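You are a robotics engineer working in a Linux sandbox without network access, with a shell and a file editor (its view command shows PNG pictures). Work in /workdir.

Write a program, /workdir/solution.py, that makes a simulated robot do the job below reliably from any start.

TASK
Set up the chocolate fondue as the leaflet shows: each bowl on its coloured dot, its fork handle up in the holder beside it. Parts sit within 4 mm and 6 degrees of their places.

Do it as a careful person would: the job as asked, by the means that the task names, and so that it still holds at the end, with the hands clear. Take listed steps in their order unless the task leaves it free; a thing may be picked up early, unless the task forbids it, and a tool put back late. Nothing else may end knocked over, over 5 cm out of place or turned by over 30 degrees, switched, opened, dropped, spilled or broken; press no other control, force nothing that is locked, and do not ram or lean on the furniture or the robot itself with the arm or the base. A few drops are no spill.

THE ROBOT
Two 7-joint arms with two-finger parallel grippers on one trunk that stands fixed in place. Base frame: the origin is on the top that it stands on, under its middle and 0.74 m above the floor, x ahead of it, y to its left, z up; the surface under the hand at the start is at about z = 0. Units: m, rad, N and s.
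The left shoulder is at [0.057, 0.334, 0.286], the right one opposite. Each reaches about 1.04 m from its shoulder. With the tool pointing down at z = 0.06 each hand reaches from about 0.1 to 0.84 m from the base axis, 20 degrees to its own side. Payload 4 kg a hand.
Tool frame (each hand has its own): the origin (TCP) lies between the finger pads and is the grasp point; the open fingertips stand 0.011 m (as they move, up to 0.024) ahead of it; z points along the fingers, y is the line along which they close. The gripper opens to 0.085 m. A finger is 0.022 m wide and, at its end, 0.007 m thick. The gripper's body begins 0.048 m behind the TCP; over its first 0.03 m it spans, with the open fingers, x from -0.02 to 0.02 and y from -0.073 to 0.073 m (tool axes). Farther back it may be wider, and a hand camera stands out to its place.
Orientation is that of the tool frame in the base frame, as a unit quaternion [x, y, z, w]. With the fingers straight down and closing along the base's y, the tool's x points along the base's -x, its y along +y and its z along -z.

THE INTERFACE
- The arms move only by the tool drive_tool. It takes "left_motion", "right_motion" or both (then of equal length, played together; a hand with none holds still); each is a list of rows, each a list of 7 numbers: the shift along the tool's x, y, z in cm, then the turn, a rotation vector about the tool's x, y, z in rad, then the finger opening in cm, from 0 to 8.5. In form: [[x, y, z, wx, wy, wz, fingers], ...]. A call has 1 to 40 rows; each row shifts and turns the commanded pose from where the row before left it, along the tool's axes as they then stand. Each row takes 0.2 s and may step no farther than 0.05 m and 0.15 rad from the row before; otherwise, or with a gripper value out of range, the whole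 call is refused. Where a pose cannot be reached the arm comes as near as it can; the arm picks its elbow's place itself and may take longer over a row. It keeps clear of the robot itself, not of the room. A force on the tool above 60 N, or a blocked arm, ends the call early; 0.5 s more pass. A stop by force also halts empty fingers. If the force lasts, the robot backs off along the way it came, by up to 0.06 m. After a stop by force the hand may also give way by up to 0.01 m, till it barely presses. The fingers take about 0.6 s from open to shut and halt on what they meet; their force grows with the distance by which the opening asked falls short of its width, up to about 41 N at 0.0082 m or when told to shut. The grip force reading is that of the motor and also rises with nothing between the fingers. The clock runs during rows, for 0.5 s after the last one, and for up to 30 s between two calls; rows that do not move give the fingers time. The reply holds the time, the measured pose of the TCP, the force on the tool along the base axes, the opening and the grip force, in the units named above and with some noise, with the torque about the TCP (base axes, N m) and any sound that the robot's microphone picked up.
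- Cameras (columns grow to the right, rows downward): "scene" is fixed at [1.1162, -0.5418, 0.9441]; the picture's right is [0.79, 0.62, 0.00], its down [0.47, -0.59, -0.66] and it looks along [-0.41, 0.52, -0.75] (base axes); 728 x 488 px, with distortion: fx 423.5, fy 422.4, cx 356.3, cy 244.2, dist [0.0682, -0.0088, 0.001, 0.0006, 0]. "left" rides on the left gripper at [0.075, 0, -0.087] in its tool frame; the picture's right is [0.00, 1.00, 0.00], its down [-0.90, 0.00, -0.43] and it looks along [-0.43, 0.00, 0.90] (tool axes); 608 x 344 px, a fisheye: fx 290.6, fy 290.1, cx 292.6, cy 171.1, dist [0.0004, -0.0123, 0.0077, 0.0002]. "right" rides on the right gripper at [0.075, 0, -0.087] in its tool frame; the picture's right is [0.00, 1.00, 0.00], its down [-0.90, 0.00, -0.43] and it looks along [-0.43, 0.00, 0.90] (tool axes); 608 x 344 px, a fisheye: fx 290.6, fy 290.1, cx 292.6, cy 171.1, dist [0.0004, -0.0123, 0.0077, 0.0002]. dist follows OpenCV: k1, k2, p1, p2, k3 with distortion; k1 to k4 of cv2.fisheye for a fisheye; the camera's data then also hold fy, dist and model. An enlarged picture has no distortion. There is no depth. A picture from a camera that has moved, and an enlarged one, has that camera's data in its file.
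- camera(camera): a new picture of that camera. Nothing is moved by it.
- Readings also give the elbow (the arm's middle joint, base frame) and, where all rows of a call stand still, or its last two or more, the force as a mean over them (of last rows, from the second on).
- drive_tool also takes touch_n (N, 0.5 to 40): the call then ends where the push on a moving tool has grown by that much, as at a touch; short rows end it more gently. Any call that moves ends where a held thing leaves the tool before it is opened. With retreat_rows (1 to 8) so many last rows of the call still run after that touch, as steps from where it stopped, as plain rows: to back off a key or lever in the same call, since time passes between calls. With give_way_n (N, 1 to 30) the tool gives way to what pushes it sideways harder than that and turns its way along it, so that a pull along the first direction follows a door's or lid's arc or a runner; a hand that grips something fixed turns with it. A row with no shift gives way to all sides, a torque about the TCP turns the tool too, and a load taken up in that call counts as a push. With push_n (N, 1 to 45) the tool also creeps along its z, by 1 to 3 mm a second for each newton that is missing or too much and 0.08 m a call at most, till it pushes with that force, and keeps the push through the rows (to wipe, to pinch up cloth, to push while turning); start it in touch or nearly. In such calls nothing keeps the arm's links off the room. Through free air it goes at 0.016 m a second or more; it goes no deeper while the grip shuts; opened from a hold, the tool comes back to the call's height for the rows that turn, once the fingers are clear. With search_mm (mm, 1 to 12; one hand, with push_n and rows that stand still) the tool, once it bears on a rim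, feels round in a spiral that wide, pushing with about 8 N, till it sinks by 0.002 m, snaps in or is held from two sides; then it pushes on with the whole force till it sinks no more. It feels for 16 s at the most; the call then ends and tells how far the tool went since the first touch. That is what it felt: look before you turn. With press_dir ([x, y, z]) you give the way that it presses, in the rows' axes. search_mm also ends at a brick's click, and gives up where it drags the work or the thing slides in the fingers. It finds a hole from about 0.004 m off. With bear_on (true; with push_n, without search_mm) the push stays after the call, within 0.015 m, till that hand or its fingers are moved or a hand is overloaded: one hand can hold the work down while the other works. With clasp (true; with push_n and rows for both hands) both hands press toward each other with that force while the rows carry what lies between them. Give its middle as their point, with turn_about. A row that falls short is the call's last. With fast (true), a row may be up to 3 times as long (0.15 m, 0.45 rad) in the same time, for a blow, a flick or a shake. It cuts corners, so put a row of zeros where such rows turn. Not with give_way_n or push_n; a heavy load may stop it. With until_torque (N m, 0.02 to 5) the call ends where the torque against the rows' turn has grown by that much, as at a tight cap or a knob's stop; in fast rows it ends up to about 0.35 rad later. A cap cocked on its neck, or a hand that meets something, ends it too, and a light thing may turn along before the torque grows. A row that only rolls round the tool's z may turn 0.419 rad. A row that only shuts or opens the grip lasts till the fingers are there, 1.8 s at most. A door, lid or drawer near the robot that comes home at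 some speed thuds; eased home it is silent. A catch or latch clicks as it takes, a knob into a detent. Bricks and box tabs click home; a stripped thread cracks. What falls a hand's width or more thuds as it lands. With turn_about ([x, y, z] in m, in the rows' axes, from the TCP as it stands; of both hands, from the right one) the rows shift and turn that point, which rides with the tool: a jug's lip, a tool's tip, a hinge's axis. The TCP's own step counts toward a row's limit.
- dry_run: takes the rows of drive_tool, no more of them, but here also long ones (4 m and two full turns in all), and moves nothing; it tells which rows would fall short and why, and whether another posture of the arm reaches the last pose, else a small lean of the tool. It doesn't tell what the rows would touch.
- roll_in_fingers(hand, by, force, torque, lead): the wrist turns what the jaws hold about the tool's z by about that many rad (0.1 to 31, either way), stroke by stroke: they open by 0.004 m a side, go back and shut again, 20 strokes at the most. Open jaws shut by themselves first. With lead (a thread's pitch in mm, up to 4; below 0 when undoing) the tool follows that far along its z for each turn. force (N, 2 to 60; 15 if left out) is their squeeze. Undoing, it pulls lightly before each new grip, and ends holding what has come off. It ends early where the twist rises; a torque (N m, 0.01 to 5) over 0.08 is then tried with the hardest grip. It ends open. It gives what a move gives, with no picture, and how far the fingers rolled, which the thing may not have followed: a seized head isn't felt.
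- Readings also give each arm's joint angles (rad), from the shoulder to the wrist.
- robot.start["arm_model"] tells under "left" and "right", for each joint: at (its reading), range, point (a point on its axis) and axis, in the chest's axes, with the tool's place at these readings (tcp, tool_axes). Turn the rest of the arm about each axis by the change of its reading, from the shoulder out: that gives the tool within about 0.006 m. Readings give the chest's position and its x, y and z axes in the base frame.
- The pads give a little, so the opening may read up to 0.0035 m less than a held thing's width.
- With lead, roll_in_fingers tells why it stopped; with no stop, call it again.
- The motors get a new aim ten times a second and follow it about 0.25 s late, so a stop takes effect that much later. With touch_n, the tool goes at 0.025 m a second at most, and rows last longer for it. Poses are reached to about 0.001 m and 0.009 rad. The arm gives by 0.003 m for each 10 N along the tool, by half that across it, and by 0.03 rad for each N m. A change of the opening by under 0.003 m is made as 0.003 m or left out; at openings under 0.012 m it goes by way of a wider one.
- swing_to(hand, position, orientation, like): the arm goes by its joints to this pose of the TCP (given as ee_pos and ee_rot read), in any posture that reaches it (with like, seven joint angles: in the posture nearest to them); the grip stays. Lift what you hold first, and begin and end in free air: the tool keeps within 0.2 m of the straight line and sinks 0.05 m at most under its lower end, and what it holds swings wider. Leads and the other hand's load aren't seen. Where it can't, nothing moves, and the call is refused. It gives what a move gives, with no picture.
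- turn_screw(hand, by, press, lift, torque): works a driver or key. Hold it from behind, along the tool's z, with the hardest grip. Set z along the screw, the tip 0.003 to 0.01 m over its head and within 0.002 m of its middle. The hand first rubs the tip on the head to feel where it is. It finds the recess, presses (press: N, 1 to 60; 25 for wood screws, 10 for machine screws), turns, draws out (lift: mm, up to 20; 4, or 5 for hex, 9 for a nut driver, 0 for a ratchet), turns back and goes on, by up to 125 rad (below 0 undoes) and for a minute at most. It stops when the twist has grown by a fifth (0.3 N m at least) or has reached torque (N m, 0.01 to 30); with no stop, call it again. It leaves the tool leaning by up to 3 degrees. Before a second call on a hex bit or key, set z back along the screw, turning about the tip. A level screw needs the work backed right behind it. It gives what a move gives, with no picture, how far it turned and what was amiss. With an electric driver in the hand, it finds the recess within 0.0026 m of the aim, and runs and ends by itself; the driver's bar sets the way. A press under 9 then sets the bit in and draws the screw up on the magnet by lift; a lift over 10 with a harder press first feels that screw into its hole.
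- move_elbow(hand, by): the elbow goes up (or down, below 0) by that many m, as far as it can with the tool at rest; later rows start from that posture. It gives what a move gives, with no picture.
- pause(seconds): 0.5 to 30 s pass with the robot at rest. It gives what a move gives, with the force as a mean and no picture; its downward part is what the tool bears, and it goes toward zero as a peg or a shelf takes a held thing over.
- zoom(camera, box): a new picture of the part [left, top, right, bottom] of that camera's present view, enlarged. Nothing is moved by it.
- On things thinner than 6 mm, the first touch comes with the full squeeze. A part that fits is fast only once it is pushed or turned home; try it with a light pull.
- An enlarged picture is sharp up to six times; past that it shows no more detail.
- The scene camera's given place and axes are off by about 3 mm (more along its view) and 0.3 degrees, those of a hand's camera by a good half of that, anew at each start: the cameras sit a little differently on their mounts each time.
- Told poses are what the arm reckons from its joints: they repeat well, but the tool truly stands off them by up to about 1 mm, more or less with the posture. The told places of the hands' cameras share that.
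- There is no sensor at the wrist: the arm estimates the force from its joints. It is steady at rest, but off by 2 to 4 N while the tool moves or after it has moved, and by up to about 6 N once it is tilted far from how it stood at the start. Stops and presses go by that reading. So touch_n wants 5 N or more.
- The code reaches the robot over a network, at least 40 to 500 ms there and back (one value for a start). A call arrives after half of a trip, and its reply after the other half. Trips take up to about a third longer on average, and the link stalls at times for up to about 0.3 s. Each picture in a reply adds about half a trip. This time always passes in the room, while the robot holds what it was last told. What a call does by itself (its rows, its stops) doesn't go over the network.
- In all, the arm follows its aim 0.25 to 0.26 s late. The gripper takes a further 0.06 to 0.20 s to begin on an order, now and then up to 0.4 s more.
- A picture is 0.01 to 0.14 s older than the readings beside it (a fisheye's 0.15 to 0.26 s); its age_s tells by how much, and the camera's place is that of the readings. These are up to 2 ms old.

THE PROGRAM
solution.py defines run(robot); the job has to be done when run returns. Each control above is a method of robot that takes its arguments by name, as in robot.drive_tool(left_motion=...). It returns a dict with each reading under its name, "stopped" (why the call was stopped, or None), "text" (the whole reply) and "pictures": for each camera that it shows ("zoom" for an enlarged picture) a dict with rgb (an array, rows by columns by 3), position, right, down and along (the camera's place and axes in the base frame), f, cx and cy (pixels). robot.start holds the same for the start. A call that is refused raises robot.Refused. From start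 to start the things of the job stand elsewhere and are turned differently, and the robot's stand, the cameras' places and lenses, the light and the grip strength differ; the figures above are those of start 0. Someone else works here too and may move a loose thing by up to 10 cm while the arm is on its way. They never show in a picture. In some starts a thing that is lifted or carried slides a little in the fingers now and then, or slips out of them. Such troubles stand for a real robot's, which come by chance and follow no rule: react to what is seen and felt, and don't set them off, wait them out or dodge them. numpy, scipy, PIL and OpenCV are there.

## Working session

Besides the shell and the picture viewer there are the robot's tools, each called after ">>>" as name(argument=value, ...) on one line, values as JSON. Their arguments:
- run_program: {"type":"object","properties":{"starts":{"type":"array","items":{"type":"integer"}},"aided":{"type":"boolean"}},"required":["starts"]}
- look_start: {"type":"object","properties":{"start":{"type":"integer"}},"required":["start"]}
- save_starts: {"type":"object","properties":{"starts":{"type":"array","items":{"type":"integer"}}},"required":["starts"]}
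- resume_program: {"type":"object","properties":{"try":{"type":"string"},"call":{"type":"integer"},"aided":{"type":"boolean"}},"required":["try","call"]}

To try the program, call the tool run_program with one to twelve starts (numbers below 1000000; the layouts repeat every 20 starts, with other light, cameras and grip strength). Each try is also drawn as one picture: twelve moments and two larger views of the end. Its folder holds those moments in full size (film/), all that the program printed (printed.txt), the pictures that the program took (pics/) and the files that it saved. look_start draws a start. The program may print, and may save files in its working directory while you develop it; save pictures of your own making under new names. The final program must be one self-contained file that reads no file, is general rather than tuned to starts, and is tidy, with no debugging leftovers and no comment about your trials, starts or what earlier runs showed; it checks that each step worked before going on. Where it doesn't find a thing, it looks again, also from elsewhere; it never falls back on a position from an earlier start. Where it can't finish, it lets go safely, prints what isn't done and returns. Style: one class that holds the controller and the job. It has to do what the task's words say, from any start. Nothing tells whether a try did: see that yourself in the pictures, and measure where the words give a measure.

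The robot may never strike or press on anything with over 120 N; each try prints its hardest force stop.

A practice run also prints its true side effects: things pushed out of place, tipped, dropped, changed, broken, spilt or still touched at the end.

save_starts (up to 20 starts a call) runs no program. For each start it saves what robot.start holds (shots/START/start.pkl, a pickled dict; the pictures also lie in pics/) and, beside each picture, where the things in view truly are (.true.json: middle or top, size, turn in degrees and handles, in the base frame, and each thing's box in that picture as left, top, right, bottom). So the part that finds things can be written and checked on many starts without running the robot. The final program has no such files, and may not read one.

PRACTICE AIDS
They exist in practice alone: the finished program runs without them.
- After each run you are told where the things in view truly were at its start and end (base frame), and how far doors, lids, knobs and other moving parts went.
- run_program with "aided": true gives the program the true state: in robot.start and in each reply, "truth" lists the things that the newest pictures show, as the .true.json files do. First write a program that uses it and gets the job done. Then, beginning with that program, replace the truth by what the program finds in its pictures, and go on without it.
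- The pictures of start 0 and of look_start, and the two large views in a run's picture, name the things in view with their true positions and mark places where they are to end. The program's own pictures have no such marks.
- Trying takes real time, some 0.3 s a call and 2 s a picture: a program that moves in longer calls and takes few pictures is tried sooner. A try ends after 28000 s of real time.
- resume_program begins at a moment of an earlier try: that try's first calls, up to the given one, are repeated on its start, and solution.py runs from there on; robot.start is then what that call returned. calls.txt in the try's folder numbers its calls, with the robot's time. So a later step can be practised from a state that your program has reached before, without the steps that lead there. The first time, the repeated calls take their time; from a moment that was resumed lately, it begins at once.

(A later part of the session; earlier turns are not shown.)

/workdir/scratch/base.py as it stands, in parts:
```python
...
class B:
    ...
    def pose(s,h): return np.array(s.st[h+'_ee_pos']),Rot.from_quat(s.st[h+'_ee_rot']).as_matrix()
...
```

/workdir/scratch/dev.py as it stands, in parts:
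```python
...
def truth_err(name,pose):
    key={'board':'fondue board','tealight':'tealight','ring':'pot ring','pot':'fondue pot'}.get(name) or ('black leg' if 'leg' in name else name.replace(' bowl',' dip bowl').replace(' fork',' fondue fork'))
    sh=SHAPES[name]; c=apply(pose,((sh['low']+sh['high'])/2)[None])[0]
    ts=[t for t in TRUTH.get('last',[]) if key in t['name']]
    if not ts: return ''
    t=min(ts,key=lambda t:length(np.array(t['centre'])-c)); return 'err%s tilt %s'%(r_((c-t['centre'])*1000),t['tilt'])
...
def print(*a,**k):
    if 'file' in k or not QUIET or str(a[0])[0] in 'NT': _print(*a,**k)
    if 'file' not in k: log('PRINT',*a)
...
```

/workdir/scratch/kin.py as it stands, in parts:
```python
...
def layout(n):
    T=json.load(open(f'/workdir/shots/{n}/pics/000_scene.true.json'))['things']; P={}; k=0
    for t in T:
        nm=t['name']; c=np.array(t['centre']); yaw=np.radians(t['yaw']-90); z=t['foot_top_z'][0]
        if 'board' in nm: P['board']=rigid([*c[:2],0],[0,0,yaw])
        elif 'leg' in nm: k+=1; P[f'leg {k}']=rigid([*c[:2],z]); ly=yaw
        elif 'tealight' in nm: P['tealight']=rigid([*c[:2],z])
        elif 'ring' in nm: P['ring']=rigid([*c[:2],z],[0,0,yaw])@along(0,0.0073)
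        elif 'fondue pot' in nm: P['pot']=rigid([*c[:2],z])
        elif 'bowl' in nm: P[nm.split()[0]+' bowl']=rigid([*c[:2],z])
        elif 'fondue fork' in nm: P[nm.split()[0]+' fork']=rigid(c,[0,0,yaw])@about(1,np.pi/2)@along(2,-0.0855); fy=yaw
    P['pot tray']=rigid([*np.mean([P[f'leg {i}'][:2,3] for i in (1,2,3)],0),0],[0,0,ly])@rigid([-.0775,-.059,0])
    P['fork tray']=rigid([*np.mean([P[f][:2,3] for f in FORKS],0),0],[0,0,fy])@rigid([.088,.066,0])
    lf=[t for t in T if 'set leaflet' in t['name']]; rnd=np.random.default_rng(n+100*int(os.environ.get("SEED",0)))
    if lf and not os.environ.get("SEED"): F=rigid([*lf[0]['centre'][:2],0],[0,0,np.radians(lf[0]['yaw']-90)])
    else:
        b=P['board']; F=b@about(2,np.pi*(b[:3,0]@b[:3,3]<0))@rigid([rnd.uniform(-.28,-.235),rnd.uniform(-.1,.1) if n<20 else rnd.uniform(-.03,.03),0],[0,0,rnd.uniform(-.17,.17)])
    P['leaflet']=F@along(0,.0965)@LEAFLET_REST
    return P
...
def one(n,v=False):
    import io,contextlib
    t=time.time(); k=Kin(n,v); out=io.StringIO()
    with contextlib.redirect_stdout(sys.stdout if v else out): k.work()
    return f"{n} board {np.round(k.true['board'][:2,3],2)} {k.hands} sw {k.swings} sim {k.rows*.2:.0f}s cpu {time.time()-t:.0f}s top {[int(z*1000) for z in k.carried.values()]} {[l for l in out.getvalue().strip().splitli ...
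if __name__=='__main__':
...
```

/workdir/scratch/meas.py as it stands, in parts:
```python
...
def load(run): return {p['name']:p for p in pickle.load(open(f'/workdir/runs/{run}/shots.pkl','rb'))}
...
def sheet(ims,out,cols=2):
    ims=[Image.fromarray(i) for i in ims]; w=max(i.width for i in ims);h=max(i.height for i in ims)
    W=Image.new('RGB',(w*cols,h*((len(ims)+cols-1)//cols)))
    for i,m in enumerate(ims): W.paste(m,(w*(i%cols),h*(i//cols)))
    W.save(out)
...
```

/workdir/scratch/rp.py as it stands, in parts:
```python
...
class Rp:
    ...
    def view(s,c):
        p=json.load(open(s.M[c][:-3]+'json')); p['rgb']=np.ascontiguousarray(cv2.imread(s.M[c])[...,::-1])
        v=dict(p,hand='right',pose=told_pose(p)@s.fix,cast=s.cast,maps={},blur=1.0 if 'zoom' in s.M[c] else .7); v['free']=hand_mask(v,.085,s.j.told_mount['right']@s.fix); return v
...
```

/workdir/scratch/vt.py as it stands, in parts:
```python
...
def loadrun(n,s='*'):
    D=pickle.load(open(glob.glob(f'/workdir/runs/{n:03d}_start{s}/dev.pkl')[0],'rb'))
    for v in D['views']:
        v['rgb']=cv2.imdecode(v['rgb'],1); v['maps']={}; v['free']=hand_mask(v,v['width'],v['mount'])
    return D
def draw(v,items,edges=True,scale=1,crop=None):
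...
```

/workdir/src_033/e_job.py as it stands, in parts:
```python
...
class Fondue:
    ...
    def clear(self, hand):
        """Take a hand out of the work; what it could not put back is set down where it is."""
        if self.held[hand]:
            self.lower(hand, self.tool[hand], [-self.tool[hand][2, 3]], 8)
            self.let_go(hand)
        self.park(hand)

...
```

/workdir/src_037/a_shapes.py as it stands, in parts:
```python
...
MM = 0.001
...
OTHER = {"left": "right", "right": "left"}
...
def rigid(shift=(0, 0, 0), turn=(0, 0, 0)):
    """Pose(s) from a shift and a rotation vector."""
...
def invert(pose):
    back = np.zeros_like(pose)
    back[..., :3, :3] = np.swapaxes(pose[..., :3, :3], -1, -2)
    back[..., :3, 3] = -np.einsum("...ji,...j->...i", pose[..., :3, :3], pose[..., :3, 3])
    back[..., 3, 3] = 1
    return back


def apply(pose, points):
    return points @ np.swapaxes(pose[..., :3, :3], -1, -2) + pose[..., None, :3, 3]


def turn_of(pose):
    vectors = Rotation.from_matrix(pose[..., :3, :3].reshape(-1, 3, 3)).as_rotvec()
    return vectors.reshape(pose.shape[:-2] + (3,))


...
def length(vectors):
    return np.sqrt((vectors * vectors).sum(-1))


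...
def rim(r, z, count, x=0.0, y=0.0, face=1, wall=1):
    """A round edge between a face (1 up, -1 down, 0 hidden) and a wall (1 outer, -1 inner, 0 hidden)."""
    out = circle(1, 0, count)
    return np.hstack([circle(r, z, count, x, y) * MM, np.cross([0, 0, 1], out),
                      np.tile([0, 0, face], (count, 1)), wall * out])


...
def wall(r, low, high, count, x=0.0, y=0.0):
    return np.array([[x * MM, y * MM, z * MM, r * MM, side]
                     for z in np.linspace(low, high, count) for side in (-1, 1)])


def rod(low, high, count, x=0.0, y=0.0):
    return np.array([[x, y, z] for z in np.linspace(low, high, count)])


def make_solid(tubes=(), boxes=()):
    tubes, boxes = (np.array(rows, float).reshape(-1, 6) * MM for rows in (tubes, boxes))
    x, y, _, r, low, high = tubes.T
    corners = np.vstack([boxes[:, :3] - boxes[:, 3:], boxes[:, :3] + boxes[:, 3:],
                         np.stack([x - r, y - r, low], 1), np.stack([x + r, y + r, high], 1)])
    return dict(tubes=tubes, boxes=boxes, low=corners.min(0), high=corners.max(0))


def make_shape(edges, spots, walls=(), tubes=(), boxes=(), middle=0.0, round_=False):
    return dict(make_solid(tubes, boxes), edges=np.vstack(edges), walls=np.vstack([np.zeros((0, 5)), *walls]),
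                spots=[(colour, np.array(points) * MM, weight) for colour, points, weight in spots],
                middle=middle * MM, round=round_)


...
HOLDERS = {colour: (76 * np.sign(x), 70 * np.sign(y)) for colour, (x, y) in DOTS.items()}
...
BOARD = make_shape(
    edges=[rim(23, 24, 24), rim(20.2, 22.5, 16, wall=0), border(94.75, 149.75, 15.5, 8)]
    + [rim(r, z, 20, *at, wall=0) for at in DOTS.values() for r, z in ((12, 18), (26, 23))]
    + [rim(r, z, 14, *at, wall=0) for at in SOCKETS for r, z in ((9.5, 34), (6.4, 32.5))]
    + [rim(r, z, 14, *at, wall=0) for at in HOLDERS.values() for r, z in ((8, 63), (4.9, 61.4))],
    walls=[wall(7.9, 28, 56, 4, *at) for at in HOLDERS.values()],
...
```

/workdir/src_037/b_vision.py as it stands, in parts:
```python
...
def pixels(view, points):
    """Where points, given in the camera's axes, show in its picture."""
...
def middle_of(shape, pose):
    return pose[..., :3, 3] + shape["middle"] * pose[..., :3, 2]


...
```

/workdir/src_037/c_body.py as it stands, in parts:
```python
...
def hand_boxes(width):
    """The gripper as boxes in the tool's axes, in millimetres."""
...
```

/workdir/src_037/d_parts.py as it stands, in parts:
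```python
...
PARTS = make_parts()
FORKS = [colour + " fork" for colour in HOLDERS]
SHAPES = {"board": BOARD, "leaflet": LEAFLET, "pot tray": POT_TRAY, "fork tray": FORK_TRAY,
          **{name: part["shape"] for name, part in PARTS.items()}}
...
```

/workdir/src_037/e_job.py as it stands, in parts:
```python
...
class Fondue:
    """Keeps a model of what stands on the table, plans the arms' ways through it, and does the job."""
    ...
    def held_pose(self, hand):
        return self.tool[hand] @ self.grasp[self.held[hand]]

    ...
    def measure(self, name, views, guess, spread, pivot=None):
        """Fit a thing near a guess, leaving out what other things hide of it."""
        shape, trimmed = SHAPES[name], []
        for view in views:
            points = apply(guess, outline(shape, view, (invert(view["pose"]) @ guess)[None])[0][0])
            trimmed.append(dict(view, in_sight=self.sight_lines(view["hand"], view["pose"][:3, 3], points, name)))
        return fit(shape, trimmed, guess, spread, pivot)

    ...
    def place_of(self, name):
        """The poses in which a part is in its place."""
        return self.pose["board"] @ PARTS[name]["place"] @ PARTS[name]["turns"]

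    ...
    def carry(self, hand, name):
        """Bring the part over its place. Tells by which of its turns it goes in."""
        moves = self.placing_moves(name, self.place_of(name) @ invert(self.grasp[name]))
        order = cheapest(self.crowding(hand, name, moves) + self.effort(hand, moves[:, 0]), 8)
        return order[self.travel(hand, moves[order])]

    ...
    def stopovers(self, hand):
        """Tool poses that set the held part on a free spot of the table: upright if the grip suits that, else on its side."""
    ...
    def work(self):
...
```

```bash
cd /workdir/scratch; cat > hf.py <<'E'
from vt import *
HOLDER=make_shape(edges=[rim(8,45,24,wall=0),rim(4.9,43.4,16,wall=0),rim(8,0,16,face=0)],walls=[wall(7.9,4,41,12)],spots=[],tubes=[(0,0,5,8,0,45)],middle=30,round_=True)
HOLDER['spots']=[("any",rod(10,40,3)*MM,0.0)]
SHAPES['holder']=HOLDER
class R: start=pickle.load(open('/workdir/shots/0/start.pkl','rb'))
def one(a):
    n,s=a; D=loadrun(n,s); j=Fondue(R); out=[]
    for i,m in enumerate(D['meas']):
        if m['name']!='board' or len(m['views'])<2: continue
        fk=[x for x in D['meas'][max(i-3,0):i+3] if x['views']==m['views'] and 'fork' in x['name']]
        if not fk: continue
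        V=[D['views'][k] for k in m['views']]
        if V[0].get('model')=='fisheye': continue
        name=fk[0]['name']; j.pose={k:p for k,p in m['pose'].items() if k!='board'}; j.tool=V[-1]['tool']
        j.solids=lambda hand,without=None: [(make_solid(boxes=hand_boxes(.012)),j.tool[OTHER[hand]])]+[(SHAPES[k],p) for k,p in j.pose.items()]
        P=m['result']['pose']@PARTS[name]['place']; G=m['guess']@PARTS[name]['place']
        f=j.measure('holder',V,G,[.004,.004,.0015,0,0,0])
        out.append((n,s,i,name[:5],'held' if name not in m['pose'] else 'std',m['result']['edge'],m['result']['shown'],f['edge'],f['shown'],f['sides'],(P[:3,3]-G[:3,3])*1000,(f['pose'][:3,3]-P[:3,3])*1000))
        for v in V: v['maps'].clear()
    return out
if __name__=='__main__':
    from multiprocessing import Pool
    jobs=[(int(p.split('/')[-2][:3]),int(p.split('start')[1].split('/')[0])) for n in (31,32,33) for p in sorted(glob.glob(f'/workdir/runs/0{n}_start*/dev.pkl'))]
    res=sum(Pool(2).map(one,jobs,1),[]); pickle.dump(res,open('hf.pkl','wb'))
E
time OMP_NUM_THREADS=1 python3 hf.py; python3 - <<'E'
import pickle,numpy as np
r=pickle.load(open('/workdir/scratch/hf.pkl','rb')); print(len(r))
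be,bs,he,hs,sd=(np.array([x[k] for x in r]) for k in range(5,10)); d=np.array([x[11] for x in r]); u=np.array([x[10] for x in r])
for nm,a in (('board edge',be),('board shown',bs),('holder edge',he),('holder shown',hs),('upd',np.hypot(*u.T[:2])),('diff',np.hypot(*d.T[:2])),('dz',d[:,2])): print(nm,np.percentile(a,[0,2,10,50,90,98,100]).round(2))
print((bs<=.2).mean(), np.bincount(sd))
for x in sorted(r,key=lambda x:-np.hypot(*x[11][:2]))[:14]: print(x[:5],np.round(x[5:10],2),x[10].round(1),x[11].round(1))
E
```

```text
209
board edge [0.25 0.29 0.43 0.63 0.74 0.79 0.81]
board shown [0.12 0.14 0.19 0.37 0.51 0.56 0.61]
holder edge [0.54 0.59 0.65 0.76 0.83 0.87 0.93]
holder shown [0.92 0.93 0.93 0.93 0.99 0.99 0.99]
upd [0.02 0.04 0.09 0.34 1.02 1.68 1.99]
diff [0.01 0.03 0.07 0.17 0.56 1.22 1.94]
dz [-3.35 -1.13 -0.63 -0.02  0.55  1.12  1.67]
0.14832535885167464 [  0   2 158  49]
(32, 0, 679, 'red f', 'std') [0.48 0.28 0.65 0.93 2.  ] [-1.  -1.5 -0.6] [0.8 1.8 0.9]
(32, 0, 691, 'red f', 'std') [0.5  0.28 0.64 0.93 2.  ] [-1.5 -1.2 -0.3] [0.8 1.6 1.4]
(31, 23, 167, 'yello', 'std') [0.56 0.28 0.75 0.93 2.  ] [-1.   0.  -0.2] [1.4 0.1 0.7]
(31, 319, 166, 'yello', 'std') [0.68 0.41 0.76 0.95 2.  ] [ 1.3  0.2 -0. ] [-0.8 -1.  -1.8]
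(31, 302, 196, 'yello', 'std') [0.57 0.33 0.65 0.94 2.  ] [ 0.2 -0.6  0.3] [-1.2 -0.2  1.2]
(31, 23, 170, 'yello', 'std') [0.5  0.29 0.7  0.93 3.  ] [0.2 0.1 0. ] [ 0.8  0.7 -0.5]
(32, 0, 754, 'yello', 'std') [0.54 0.37 0.6  0.93 3.  ] [-0.6  0.5  0.4] [-0.9  0.2  0.6]
(31, 28, 160, 'blue ', 'std') [0.63 0.34 0.77 0.93 2.  ] [-0.  -0.1 -0.1] [ 0.1 -0.9  1.7]
(32, 0, 682, 'red f', 'std') [0.58 0.34 0.69 0.95 3.  ] [ 1.1  0.6 -0.5] [-0.2  0.9 -3.3]
(32, 19, 561, 'blue ', 'std') [0.77 0.6  0.76 0.93 3.  ] [-0.1  0.1  0. ] [-0.8  0.3  1.1]
(32, 0, 749, 'yello', 'held') [0.64 0.31 0.73 0.99 2.  ] [-0.4  1.1  0.3] [-0.6 -0.6 -1.4]
(32, 0, 731, 'blue ', 'std') [0.61 0.39 0.79 0.93 3.  ] [ 0.1 -0.5 -0.1] [-0.8  0.2  0.6]
(32, 0, 729, 'blue ', 'std') [0.67 0.39 0.75 0.93 2.  ] [ 0.4 -1.9  0. ] [-0.8 -0.3 -0.4]
(31, 302, 198, 'yello', 'std') [0.61 0.3  0.67 0.95 3.  ] [-0.5  0.1  0.3] [-0.8 -0.4  0.8]
real	0m45.904s
user	1m25.971s
sys	0m3.530s
```

```bash
cd /workdir/scratch; cat > t4.py <<'E'
from rp import *
import hf
r=Rp('037_start515',15,rigid([.58,-.01,0])); j=r.j; B=r.board; print(np.round(B[:3,3]*1000,1),np.degrees(turn_of(B)),np.round(r.fix[:3,3]*1000,1),np.degrees(turn_of(r.fix)))
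for n in list(PARTS)[:10]: j.pose[n]=j.place_of(n)[0]
calls=sorted(r.M); T={int(l.split()[0]):float(l.split()[1]) for l in open(r.d+'calls.txt')}
j.solids=lambda hand,without=None: [(SHAPES[k],p) for k,p in j.pose.items() if k!='board']
for a,b in zip(calls,calls[1:]):
    if not 230<a<540 or b-a>3: continue
    V=[r.view(a),r.view(b)]
    if V[0].get('model')!=V[1].get('model'): continue
    f=j.measure('board',V,B,np.array([.005,.005,.002,.002,.002,.02])); H=np.array([[*HOLDERS[c],63] for c in HOLDERS])*MM
    s=f"{a} {b} {r.M[a].split('_')[-1][:5]} board e{f['edge']:.2f} s{f['shown']:.2f} {np.round(1000*(f['pose'][:3,3]-B[:3,3]),1)} {np.degrees(turn_of(f['pose']@invert(B)))[2]:.2f}"
    if 'zoom' in r.M[a]:
        F={n:j.measure('holder',V,B@PARTS[n]['place'],[.004,.004,.0015,0,0,0]) for n in FORKS}
        s+=' | '+' '.join(f"{n[0]} e{f['edge']:.2f} {np.round(1000*(f['pose']-B@PARTS[n]['place'])[:3,3],1)}" for n,f in F.items() if f['sides']>1 and f['edge']>.45)
    print(s)
E
OMP_NUM_THREADS=1 python3 t4.py
```

```text
[ 5.789e+02 -1.080e+01 -2.000e-01] [-0.07845046 -0.00254061 -0.17511513] [ 0.  -0.2 -3.3] [-0.02974134  0.15086882  0.0674974 ]
240 242 zoom. board e0.29 s0.15 [ 0.3 -0.6  0.4] 0.10 | b e0.70 [ 0.1  2.6 -1.2]
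242 244 zoom. board e0.27 s0.11 [-0.6  2.3 -0.2] 0.01 | 
253 255 zoom. board e0.55 s0.33 [-0.7  0.2  0.1] -0.10 | r e0.64 [-0.4  2.9  3.1] b e0.65 [-0.7  1.5 -1.7]
262 264 zoom. board e0.72 s0.41 [-0.6  0.4 -1. ] -0.18 | g e0.83 [-1.   0.5 -1. ] r e0.82 [-0.5  0.8 -2.2] b e0.78 [ 0.  -0.8 -0.9]
278 280 zoom. board e0.54 s0.42 [-1.1 -0.1 -0.7] -0.06 | r e0.55 [0.2 3.6 2.5] b e0.60 [-1.2 -0.5 -1.2]
280 282 zoom. board e0.32 s0.21 [-2.4  1.  -0.3] -0.05 | r e0.55 [0.3 3.6 2.2]
282 285 zoom. board e0.43 s0.24 [ 0.8  1.  -0.3] -0.03 | r e0.56 [-2.5  1.3 -0.7]
294 296 zoom. board e0.56 s0.42 [-0.8 -0.2 -0.5] -0.06 | r e0.56 [0.1 2.8 3. ] b e0.72 [-0.8  1.1 -1.7]
296 298 zoom. board e0.57 s0.42 [-0.8 -0.2 -0.6] -0.05 | r e0.56 [-0.5  2.9 -1.7]
298 300 zoom. board e0.40 s0.23 [ 0.6  0.9 -0.2] -0.05 | r e0.61 [-1.7  2.  -2.6]
309 311 zoom. board e0.58 s0.42 [-1.  -0.1 -0.1] -0.07 | r e0.56 [-0.8  2.5 -0.4] b e0.69 [-1.1  1.  -1.1]
311 313 zoom. board e0.59 s0.42 [-1.1  0.1 -0.2] -0.04 | r e0.65 [-0.9  2.3 -3. ]
313 315 zoom. board e0.46 s0.26 [ 0.5  1.  -0.4] -0.02 | r e0.57 [-1.   2.3 -2.7]
324 326 zoom. board e0.57 s0.41 [-1.  -0.2 -0.4] -0.04 | r e0.55 [0.9 2.3 1.7] b e0.71 [-0.9  1.2 -1.7]
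326 328 zoom. board e0.59 s0.41 [-1.   0.1 -0.5] 0.02 | r e0.66 [-0.8  2.1 -3.5]
328 330 zoom. board e0.43 s0.23 [ 0.4  0.3 -0.7] -0.02 | r e0.61 [-2.   1.3 -1.5]
339 341 zoom. board e0.57 s0.41 [-1.1 -0.2 -0.7] -0.01 | r e0.55 [1.4 1.9 1.2] b e0.69 [-1.1  0.5 -1.5]
361 363 zoom. board e0.68 s0.36 [-0.5 -0.7 -1.2] 0.04 | g e0.83 [-0.5 -0.6 -1.5] r e0.81 [-0.  -0.2 -2.4] y e0.78 [-0.6 -0.2 -1.6]
377 379 zoom. board e0.54 s0.42 [-0.8 -1.3 -0.5] 0.01 | g e0.58 [-1.9  0.6 -0.4] r e0.52 [-1.1 -1.6  0.2] y e0.56 [-1.8  2.4 -2. ]
379 382 zoom. board e0.48 s0.42 [1.4 0.3 0.5] 0.04 | g e0.61 [-1.5  0.   3.6] r e0.47 [-2.2  1.1 -1.4] y e0.48 [1.7 0.4 0.3]
400 402 zoom. board e0.67 s0.44 [1.3 0.2 1.1] -0.02 | g e0.78 [1.2 0.2 1.2] r e0.59 [ 0.6 -0.1  1.4]
421 423 zoom. board e0.26 s0.12 [-3.1  3.1 -0.5] 0.11 | b e0.78 [-3.8  2.5  0.8]
430 432 zoom. board e0.17 s0.09 [-3.4  1.7  0.3] 0.37 | b e0.79 [-4.3 -1.   3.2]
439 441 zoom. board e0.18 s0.09 [-3.3  2.   0.3] 0.37 | b e0.81 [-4.2 -0.4  2.7]
448 450 zoom. board e0.18 s0.09 [-3.   2.1  0.5] 0.45 | b e0.82 [-4.1 -0.7  3.4]
457 459 zoom. board e0.18 s0.09 [-2.8  2.4  0.2] 0.34 | b e0.77 [-3.7 -0.4  2.9]
466 468 zoom. board e0.18 s0.09 [-2.8  2.3  0.4] 0.38 | b e0.84 [-3.7 -0.4  3.1]
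475 477 zoom. board e0.17 s0.09 [-2.9  2.5  0.5] 0.30 | b e0.81 [-3.7 -0.3  3.2]
484 486 zoom. board e0.18 s0.09 [-3.   1.4  0.3] 0.29 | b e0.79 [-3.7 -0.2  2.1]
493 495 zoom. board e0.18 s0.09 [-2.7  1.8  0.4] 0.43 | b e0.82 [-3.6 -0.1  2.6]
514 516 left. board e0.68 s0.35 [3.5 0.5 0.2] 0.14
516 519 left. board e0.54 s0.29 [-1.4  1.8  0.1] 0.05
519 521 right board e0.77 s0.37 [-1.3  2.1 -0.2] 0.11
521 523 right board e0.72 s0.37 [-0.7  0.8 -0.1] 0.35
523 525 right board e0.75 s0.40 [-0.7 -0.2 -0.1] -0.08
529 531 left. board e0.49 s0.37 [ 1.4  2.4 -0.6] -0.13
531 533 left. board e0.57 s0.48 [ 1.6  2.8 -0.8] -0.08
533 535 left. board e0.59 s0.48 [ 1.7  2.3 -0.8] -0.14
539 541 right board e0.24 s0.11 [0.2 0.7 0.1] -0.11
```

```bash
cd /workdir/scratch; cat > hg.py <<'E'
from hf import *
SP=[.001,.001,0,.012,.012,0]
def al(j,v,P):
    f=j.measure('holder',[v],P,SP,v['pose']); return f,dict(v,pose=P@invert(f['pose'])@v['pose'])
def one(a):
    n,s=a; D=loadrun(n,s); j=Fondue(R); out=[]; rnd=np.random.default_rng(s)
    for i,m in enumerate(D['meas']):
        if m['name']!='board' or len(m['views'])<2: continue
        fk=[x for x in D['meas'][max(i-3,0):i+4] if x['views']==m['views'] and 'fork' in x['name']]
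        if not fk: continue
        V=[D['views'][k] for k in m['views']]
        if V[0].get('model')=='fisheye': continue
        name=fk[0]['name']; j.pose={k:p for k,p in m['pose'].items() if k!='board'}; j.tool=V[-1]['tool']; B=m['result']['pose'] if m['result']['shown']>.2 else m['guess']
        j.solids=lambda hand,without=None: [(make_solid(boxes=hand_boxes(.012)),j.tool[OTHER[hand]])]+[(SHAPES[k],p) for k,p in j.pose.items() if k!=without]+[(BOARD,B)]*(without!='holder')
        P=B@PARTS[name]['place']; A=[al(j,v,P) for v in V]; W=[a[1] for a in A]
        ang=rnd.uniform(0,6.3); bad=al(j,V[-1],rigid(rnd.uniform(.02,.06)*np.array([np.cos(ang),np.sin(ang),0]))@P)[0]
        q=max(fk,key=lambda x:x['result']['score']); f0=j.measure(name,V,q['guess'],q['spread'],q['pivot']); f1=j.measure(name,W,q['guess'],q['spread'],q['pivot'])
        tr=V[-1]['truth'] or []; tf=[t for t in tr if name.replace(' fork',' fondue fork') in t['name']]; tb=[t for t in tr if 'fondue board' in t['name']]; tru=None
        if tf and tb:
            TB=rigid([*tb[0]['centre'][:2],0],[0,0,np.radians(tb[0]['yaw']-90)]); tru=(np.array(tf[0]['centre'])-(TB@PARTS[name]['place'])[:3,3],tf[0]['tilt'],tb[0])
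        out.append(dict(id=(n,s,i,name[:5]),held=name not in m['pose'],he=[a[0]['edge'] for a in A],hs=[a[0]['shown'] for a in A],hd=[length((a[0]['pose']-P)[:3,3]) for a in A],bad=(bad['edge'],bad['shown']),f0=f0,f1=f1,P=P,tru=tru))
        for v in V: v['maps'].clear()
    return out
if __name__=='__main__':
    from multiprocessing import Pool
    jobs=[(int(p.split('/')[-2][:3]),int(p.split('start')[1].split('/')[0])) for n in (26,27,30,31,32,33) for p in sorted(glob.glob(f'/workdir/runs/0{n}_start*/dev.pkl'))]
    res=sum(Pool(2).map(one,jobs,1),[]); pickle.dump(res,open('hg.pkl','wb'))
E
time OMP_NUM_THREADS=1 python3 hg.py; cat > hg2.py <<'E'
import pickle,numpy as np
r=pickle.load(open('/workdir/scratch/hg.pkl','rb')); print(len(r))
def P(nm,a): print(nm,len(a),np.percentile(a,[0,1,10,50,90,99,100]).round(2))
for k in ('he','hs'): P(k,sum((x[k] for x in r),[]))
P('hd',1000*np.array(sum((x['hd'] for x in r),[]))); P('bad',[x['bad'][0] for x in r if x['bad'][1]>.5])
for held in (True,False):
    q=[x for x in r if x['held']==held]; print('held',held)
    P(' e0',[x['f0']['edge'] for x in q]); P(' e1',[x['f1']['edge'] for x in q]); P(' de',[x['f1']['edge']-x['f0']['edge'] for x in q])
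    P(' foot',[1000*np.linalg.norm((x['f1']['pose']-x['f0']['pose'])[:2,3]) for x in q])
    t=[x for x in q if x['tru']]
    for k in ('f0','f1'):
        if t: P(' err '+k,[1000*np.linalg.norm((x[k]['pose']@[0,0,.0855,1]-x['P'][:,3])[:2]-x['tru'][0][:2]) for x in t]); P(' tilt',[abs(np.degrees(np.arccos(x[k]['pose'][2,2]))-x['tru'][1]) for x in t])
print([x['tru'] for x in r if x['tru']][0])
E
python3 hg2.py
```

```text
598
he 1307 [0.3  0.51 0.64 0.79 0.88 0.93 0.94]
hs 1307 [0.19 0.57 0.85 0.93 0.99 0.99 0.99]
hd 1307 [0.01 0.03 0.08 0.27 0.97 1.88 3.44]
bad 553 [0.   0.   0.07 0.23 0.36 0.62 0.81]
held True
 e0 189 [0.69 0.76 0.78 0.84 0.88 0.91 0.92]
 e1 189 [0.69 0.75 0.79 0.84 0.88 0.9  0.92]
 de 189 [-0.02 -0.02 -0.01  0.    0.01  0.03  0.06]
 foot 189 [0.01 0.03 0.08 0.34 0.95 1.94 1.95]
 err f0 31 [0.24 0.27 0.59 1.   1.74 2.37 2.37]
 tilt 31 [0.   0.   0.09 0.37 0.97 1.35 1.37]
 err f1 31 [0.09 0.12 0.4  0.9  1.23 1.58 1.64]
 tilt 31 [0.04 0.04 0.1  0.5  0.94 1.31 1.33]
held False
 e0 409 [0.68 0.69 0.74 0.78 0.84 0.86 0.88]
 e1 409 [0.45 0.7  0.75 0.8  0.85 0.87 0.89]
 de 409 [-0.37 -0.09 -0.01  0.    0.05  0.11  0.12]
 foot 409 [0.01 0.03 0.11 0.39 1.22 2.1  3.54]
 err f0 92 [0.09 0.09 0.24 0.81 1.4  1.98 2.37]
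 tilt 92 [0.01 0.02 0.04 0.21 0.42 0.65 0.72]
 err f1 92 [0.08 0.16 0.3  0.83 1.26 1.9  2.08]
 tilt 92 [0.01 0.02 0.05 0.2  0.45 0.6  0.66]
(array([-0.001, -0.001,  0.156]), 0, {'name': 'fondue board', 'centre': [0.58, -0.01, 0.032], 'size': [0.3, 0.19, 0.063], 'yaw': 90.0, 'tilt': 0, 'foot_top_z': [0.0, 0.063]})
real	4m8.397s
user	8m4.176s
sys	0m7.451s
```

```bash
cd /workdir/scratch; cat > hg3.py <<'E'
from hg import *
r=pickle.load(open('hg.pkl','rb')); ims=[]
for x in sorted(r,key=lambda x:x['f1']['edge']-x['f0']['edge'])[:8]+sorted(r,key=lambda x:min(x['he']))[:10]:
    print(x['id'],'%.2f %.2f'%(x['f0']['edge'],x['f1']['edge']),np.round(x['he'],2),np.round(x['hs'],2),np.round(np.array(x['hd'])*1000,1))
for x in sorted(r,key=lambda x:x['f1']['edge']-x['f0']['edge'])[:6]+sorted(r,key=lambda x:min(x['he']))[:6]:
    D=loadrun(*x['id'][:2]); m=D['meas'][x['id'][2]]; k=np.argmax(x['hd']) if len(ims)<6 else np.argmin(x['he']); v=D['views'][m['views'][k]]
    u=pixels(v,apply(invert(v['pose'])@x['P'],np.array([[0,0,.03]])))[0]; u=np.clip(u,60,548)
    ims.append(draw(v,[(HOLDER,x['P'])],True,2.5,(u[0]-60,u[1]-60,u[0]+60,u[1]+60)))
sheet(ims,'a.png',6)
E
OMP_NUM_THREADS=1 python3 hg3.py
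```

```text
(31, 319, 173, 'blue ') 0.82 0.45 [0.66 0.65] [0.95 0.95] [0.1 0.2]
(30, 201, 188, 'yello') 0.79 0.68 [0.9  0.79] [0.93 0.93] [0.4 0.1]
(30, 201, 187, 'yello') 0.79 0.68 [0.9  0.81] [0.93 0.93] [0.4 0.1]
(30, 216, 172, 'yello') 0.81 0.71 [0.79 0.6 ] [0.94 0.95] [0.5 0.9]
(30, 216, 173, 'yello') 0.81 0.71 [0.79 0.6 ] [0.94 0.95] [0.5 0.9]
(31, 48, 231, 'yello') 0.81 0.78 [0.77 0.71] [0.93 0.93] [0.9 0.8]
(31, 302, 180, 'blue ') 0.79 0.76 [0.87 0.77] [0.94 0.93] [1.5 1.6]
(32, 0, 674, 'red f') 0.84 0.81 [0.53 0.77] [0.93 0.71] [0.1 1.4]
(31, 307, 229, 'red f') 0.79 0.79 [0.3  0.83] [0.26 0.95] [0.2 0.1]
(32, 0, 701, 'red f') 0.81 0.83 [0.8  0.72 0.32] [0.93 0.6  0.19] [0.4 0.2 0.5]
(31, 307, 243, 'red f') 0.81 0.81 [0.34 0.83] [0.21 0.95] [0.2 0.1]
(31, 300, 160, 'yello') 0.85 0.86 [0.39 0.74] [0.93 0.92] [0.1 0.6]
(31, 307, 236, 'red f') 0.80 0.80 [0.41 0.82] [0.31 0.93] [0.7 0.1]
(31, 307, 240, 'red f') 0.81 0.82 [0.43 0.83 0.85] [0.28 0.9  0.92] [0.3 0.3 0.3]
(30, 206, 151, 'red f') 0.79 0.82 [0.44 0.82] [0.3  0.93] [1.  0.4]
(30, 206, 152, 'red f') 0.79 0.82 [0.44 0.82] [0.29 0.93] [1.2 0.3]
(31, 307, 233, 'red f') 0.82 0.82 [0.46 0.85 0.82] [0.24 0.92 0.93] [0.2 0.1 0.1]
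(27, 122, 163, 'green') 0.80 0.79 [0.56 0.47] [0.93 0.93] [0.2 0.3]
```

View /workdir/scratch/a.png

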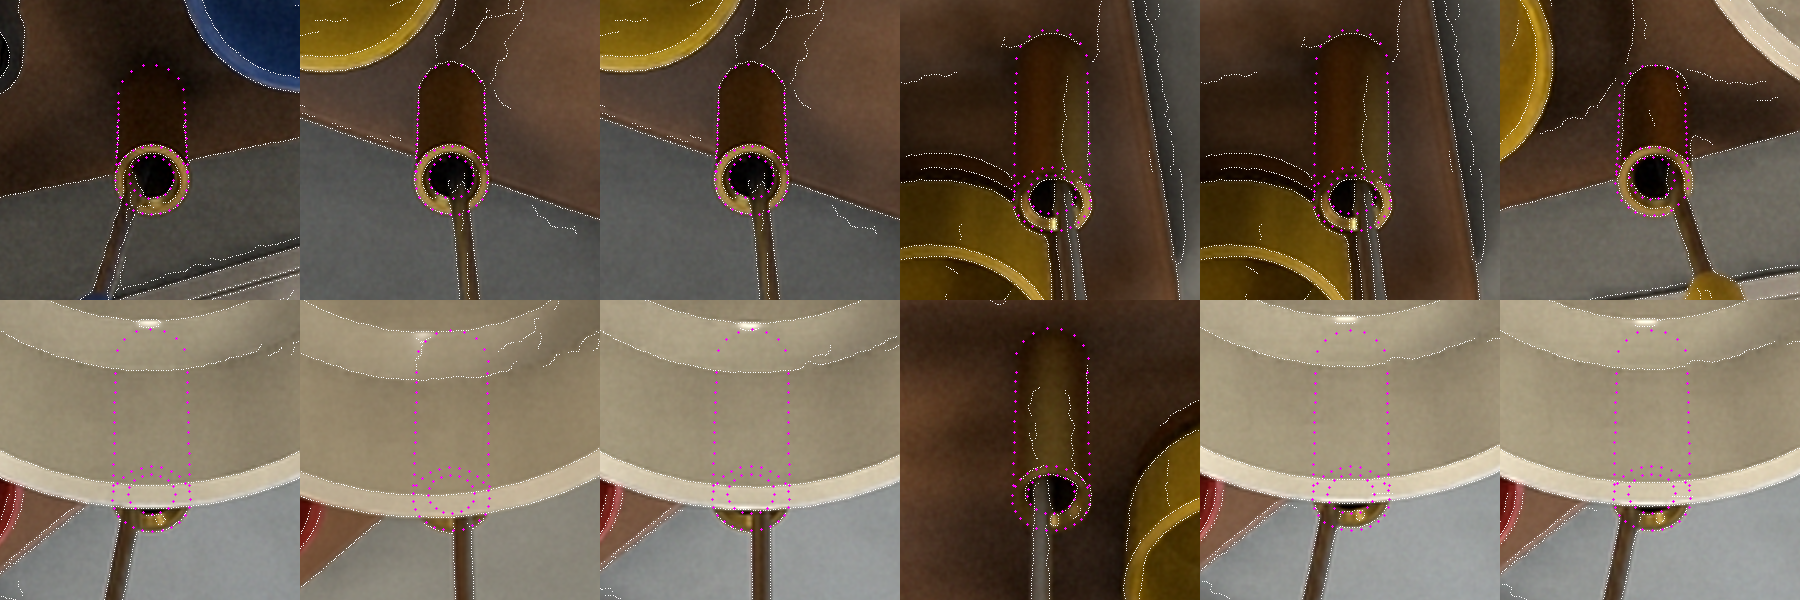

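```bash
cd /workdir/scratch; cat > kin3.py <<'E'
"""every fork fails once over its holder"""
from kin import *
class K(Kin):
    failed=()
    def put(s,hand,name):
        if name in WHAT and name not in s.failed:
            s.failed+=(name,); s.carry(hand,name); raise RuntimeError('t stand in')
        return super().put(hand,name)
    def set_down(s,hand):
        n=s.held[hand]; a=s.held_pose(hand); k=len(s.stopovers(hand)); super().set_down(hand)
        s.rep=getattr(s,'rep','')+f" {n[:3]}:{k}:{'DOWN' if length((a-s.pose[n])[:2,3])<.01 else int(1000*middle_of(SHAPES[n],s.pose[n])[2])}"
WHAT=list(PARTS) if os.environ.get('ALL') else FORKS
def one(n):
    import io,contextlib
    k=K(n); out=io.StringIO()
    with contextlib.redirect_stdout(out): k.work()
    return f"{n} {k.rep} {[l for l in out.getvalue().strip().splitlines() if 't stand in' not in l][-2:]} {[x for x in k.notes if 'strained' not in x][:5]}"
if __name__=='__main__':
    from multiprocessing import Pool
    for r in Pool().imap(one,[int(a) for a in sys.argv[1:]] or [23,28]+[n for n in range(20) if n not in (3,8)]): print(r,flush=True)
E
time OMP_NUM_THREADS=1 timeout 570 python3 kin3.py 15 0 1 2 4 5 6 7
```

```text
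15  red:30:6 gre:30:6 blu:30:6 yel:30:6 ['The fondue is set up.'] []
0  red:30:6 gre:30:6 blu:30:6 yel:30:6 ['The fondue is set up.'] []
1  red:30:6 gre:30:6 blu:30:6 yel:30:6 ['The fondue is set up.'] []
2  red:30:6 gre:30:6 blu:30:6 yel:30:6 ['The fondue is set up.'] []
4  red:30:6 gre:30:6 blu:30:6 yel:30:6 ['The fondue is set up.'] []
5  red:30:6 gre:30:6 blu:30:6 yel:30:6 ['The fondue is set up.'] []
6  red:30:6 gre:30:6 blu:30:6 yel:30:6 ['The fondue is set up.'] ['tight left green fork None']
7  red:30:6 gre:30:6 blu:30:6 yel:30:6 ['The fondue is set up.'] ['noway right None 6']
real	9m15.730s
user	17m48.677s
sys	0m22.838s
```

```bash
cd /workdir/scratch; sed -n '492,522p' ../runs/037_start515/calls.txt | tr '\n' ';'; cat > t3.py <<'E'
from rp import *
r=Rp('037_start515',15,rigid([.58,-.01,0])); j=r.j; B=r.board
ims=[draw(r.view(c),[],False,.7) for c in (421,423,457,459,493,495,514,516)]
sheet(ims,'a.png',4)
E
OMP_NUM_THREADS=1 python3 t3.py
```

```text
492 1026.8 s drive_tool;493 1027.0 s zoom;494 1033.8 s drive_tool;495 1034.0 s zoom;496 1036.5 s drive_tool;497 1037.9 s drive_tool;498 1039.2 s drive_tool;499 1041.1 s drive_tool;500 1042.5 s drive_tool;501 1047.6 s drive_tool;502 1051.6 s move_elbow;503 1054.4 s drive_tool;504 1055.7 s drive_tool;505 1057.3 s drive_tool;506 1059.5 s drive_tool;507 1061.9 s swing_to;508 1064.4 s swing_to;509 1066.8 s swing_to;510 1069.2 s swing_to;511 1071.7 s swing_to;512 1073.1 s drive_tool;513 1074.5 s drive_tool;514 1074.7 s camera;515 1077.4 s drive_tool;516 1077.6 s camera;517 1090.1 s drive_tool;518 1093.5 s drive_tool;519 1093.7 s camera;520 1095.6 s drive_tool;521 1095.8 s camera;522 1104.7 s drive_tool;
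```

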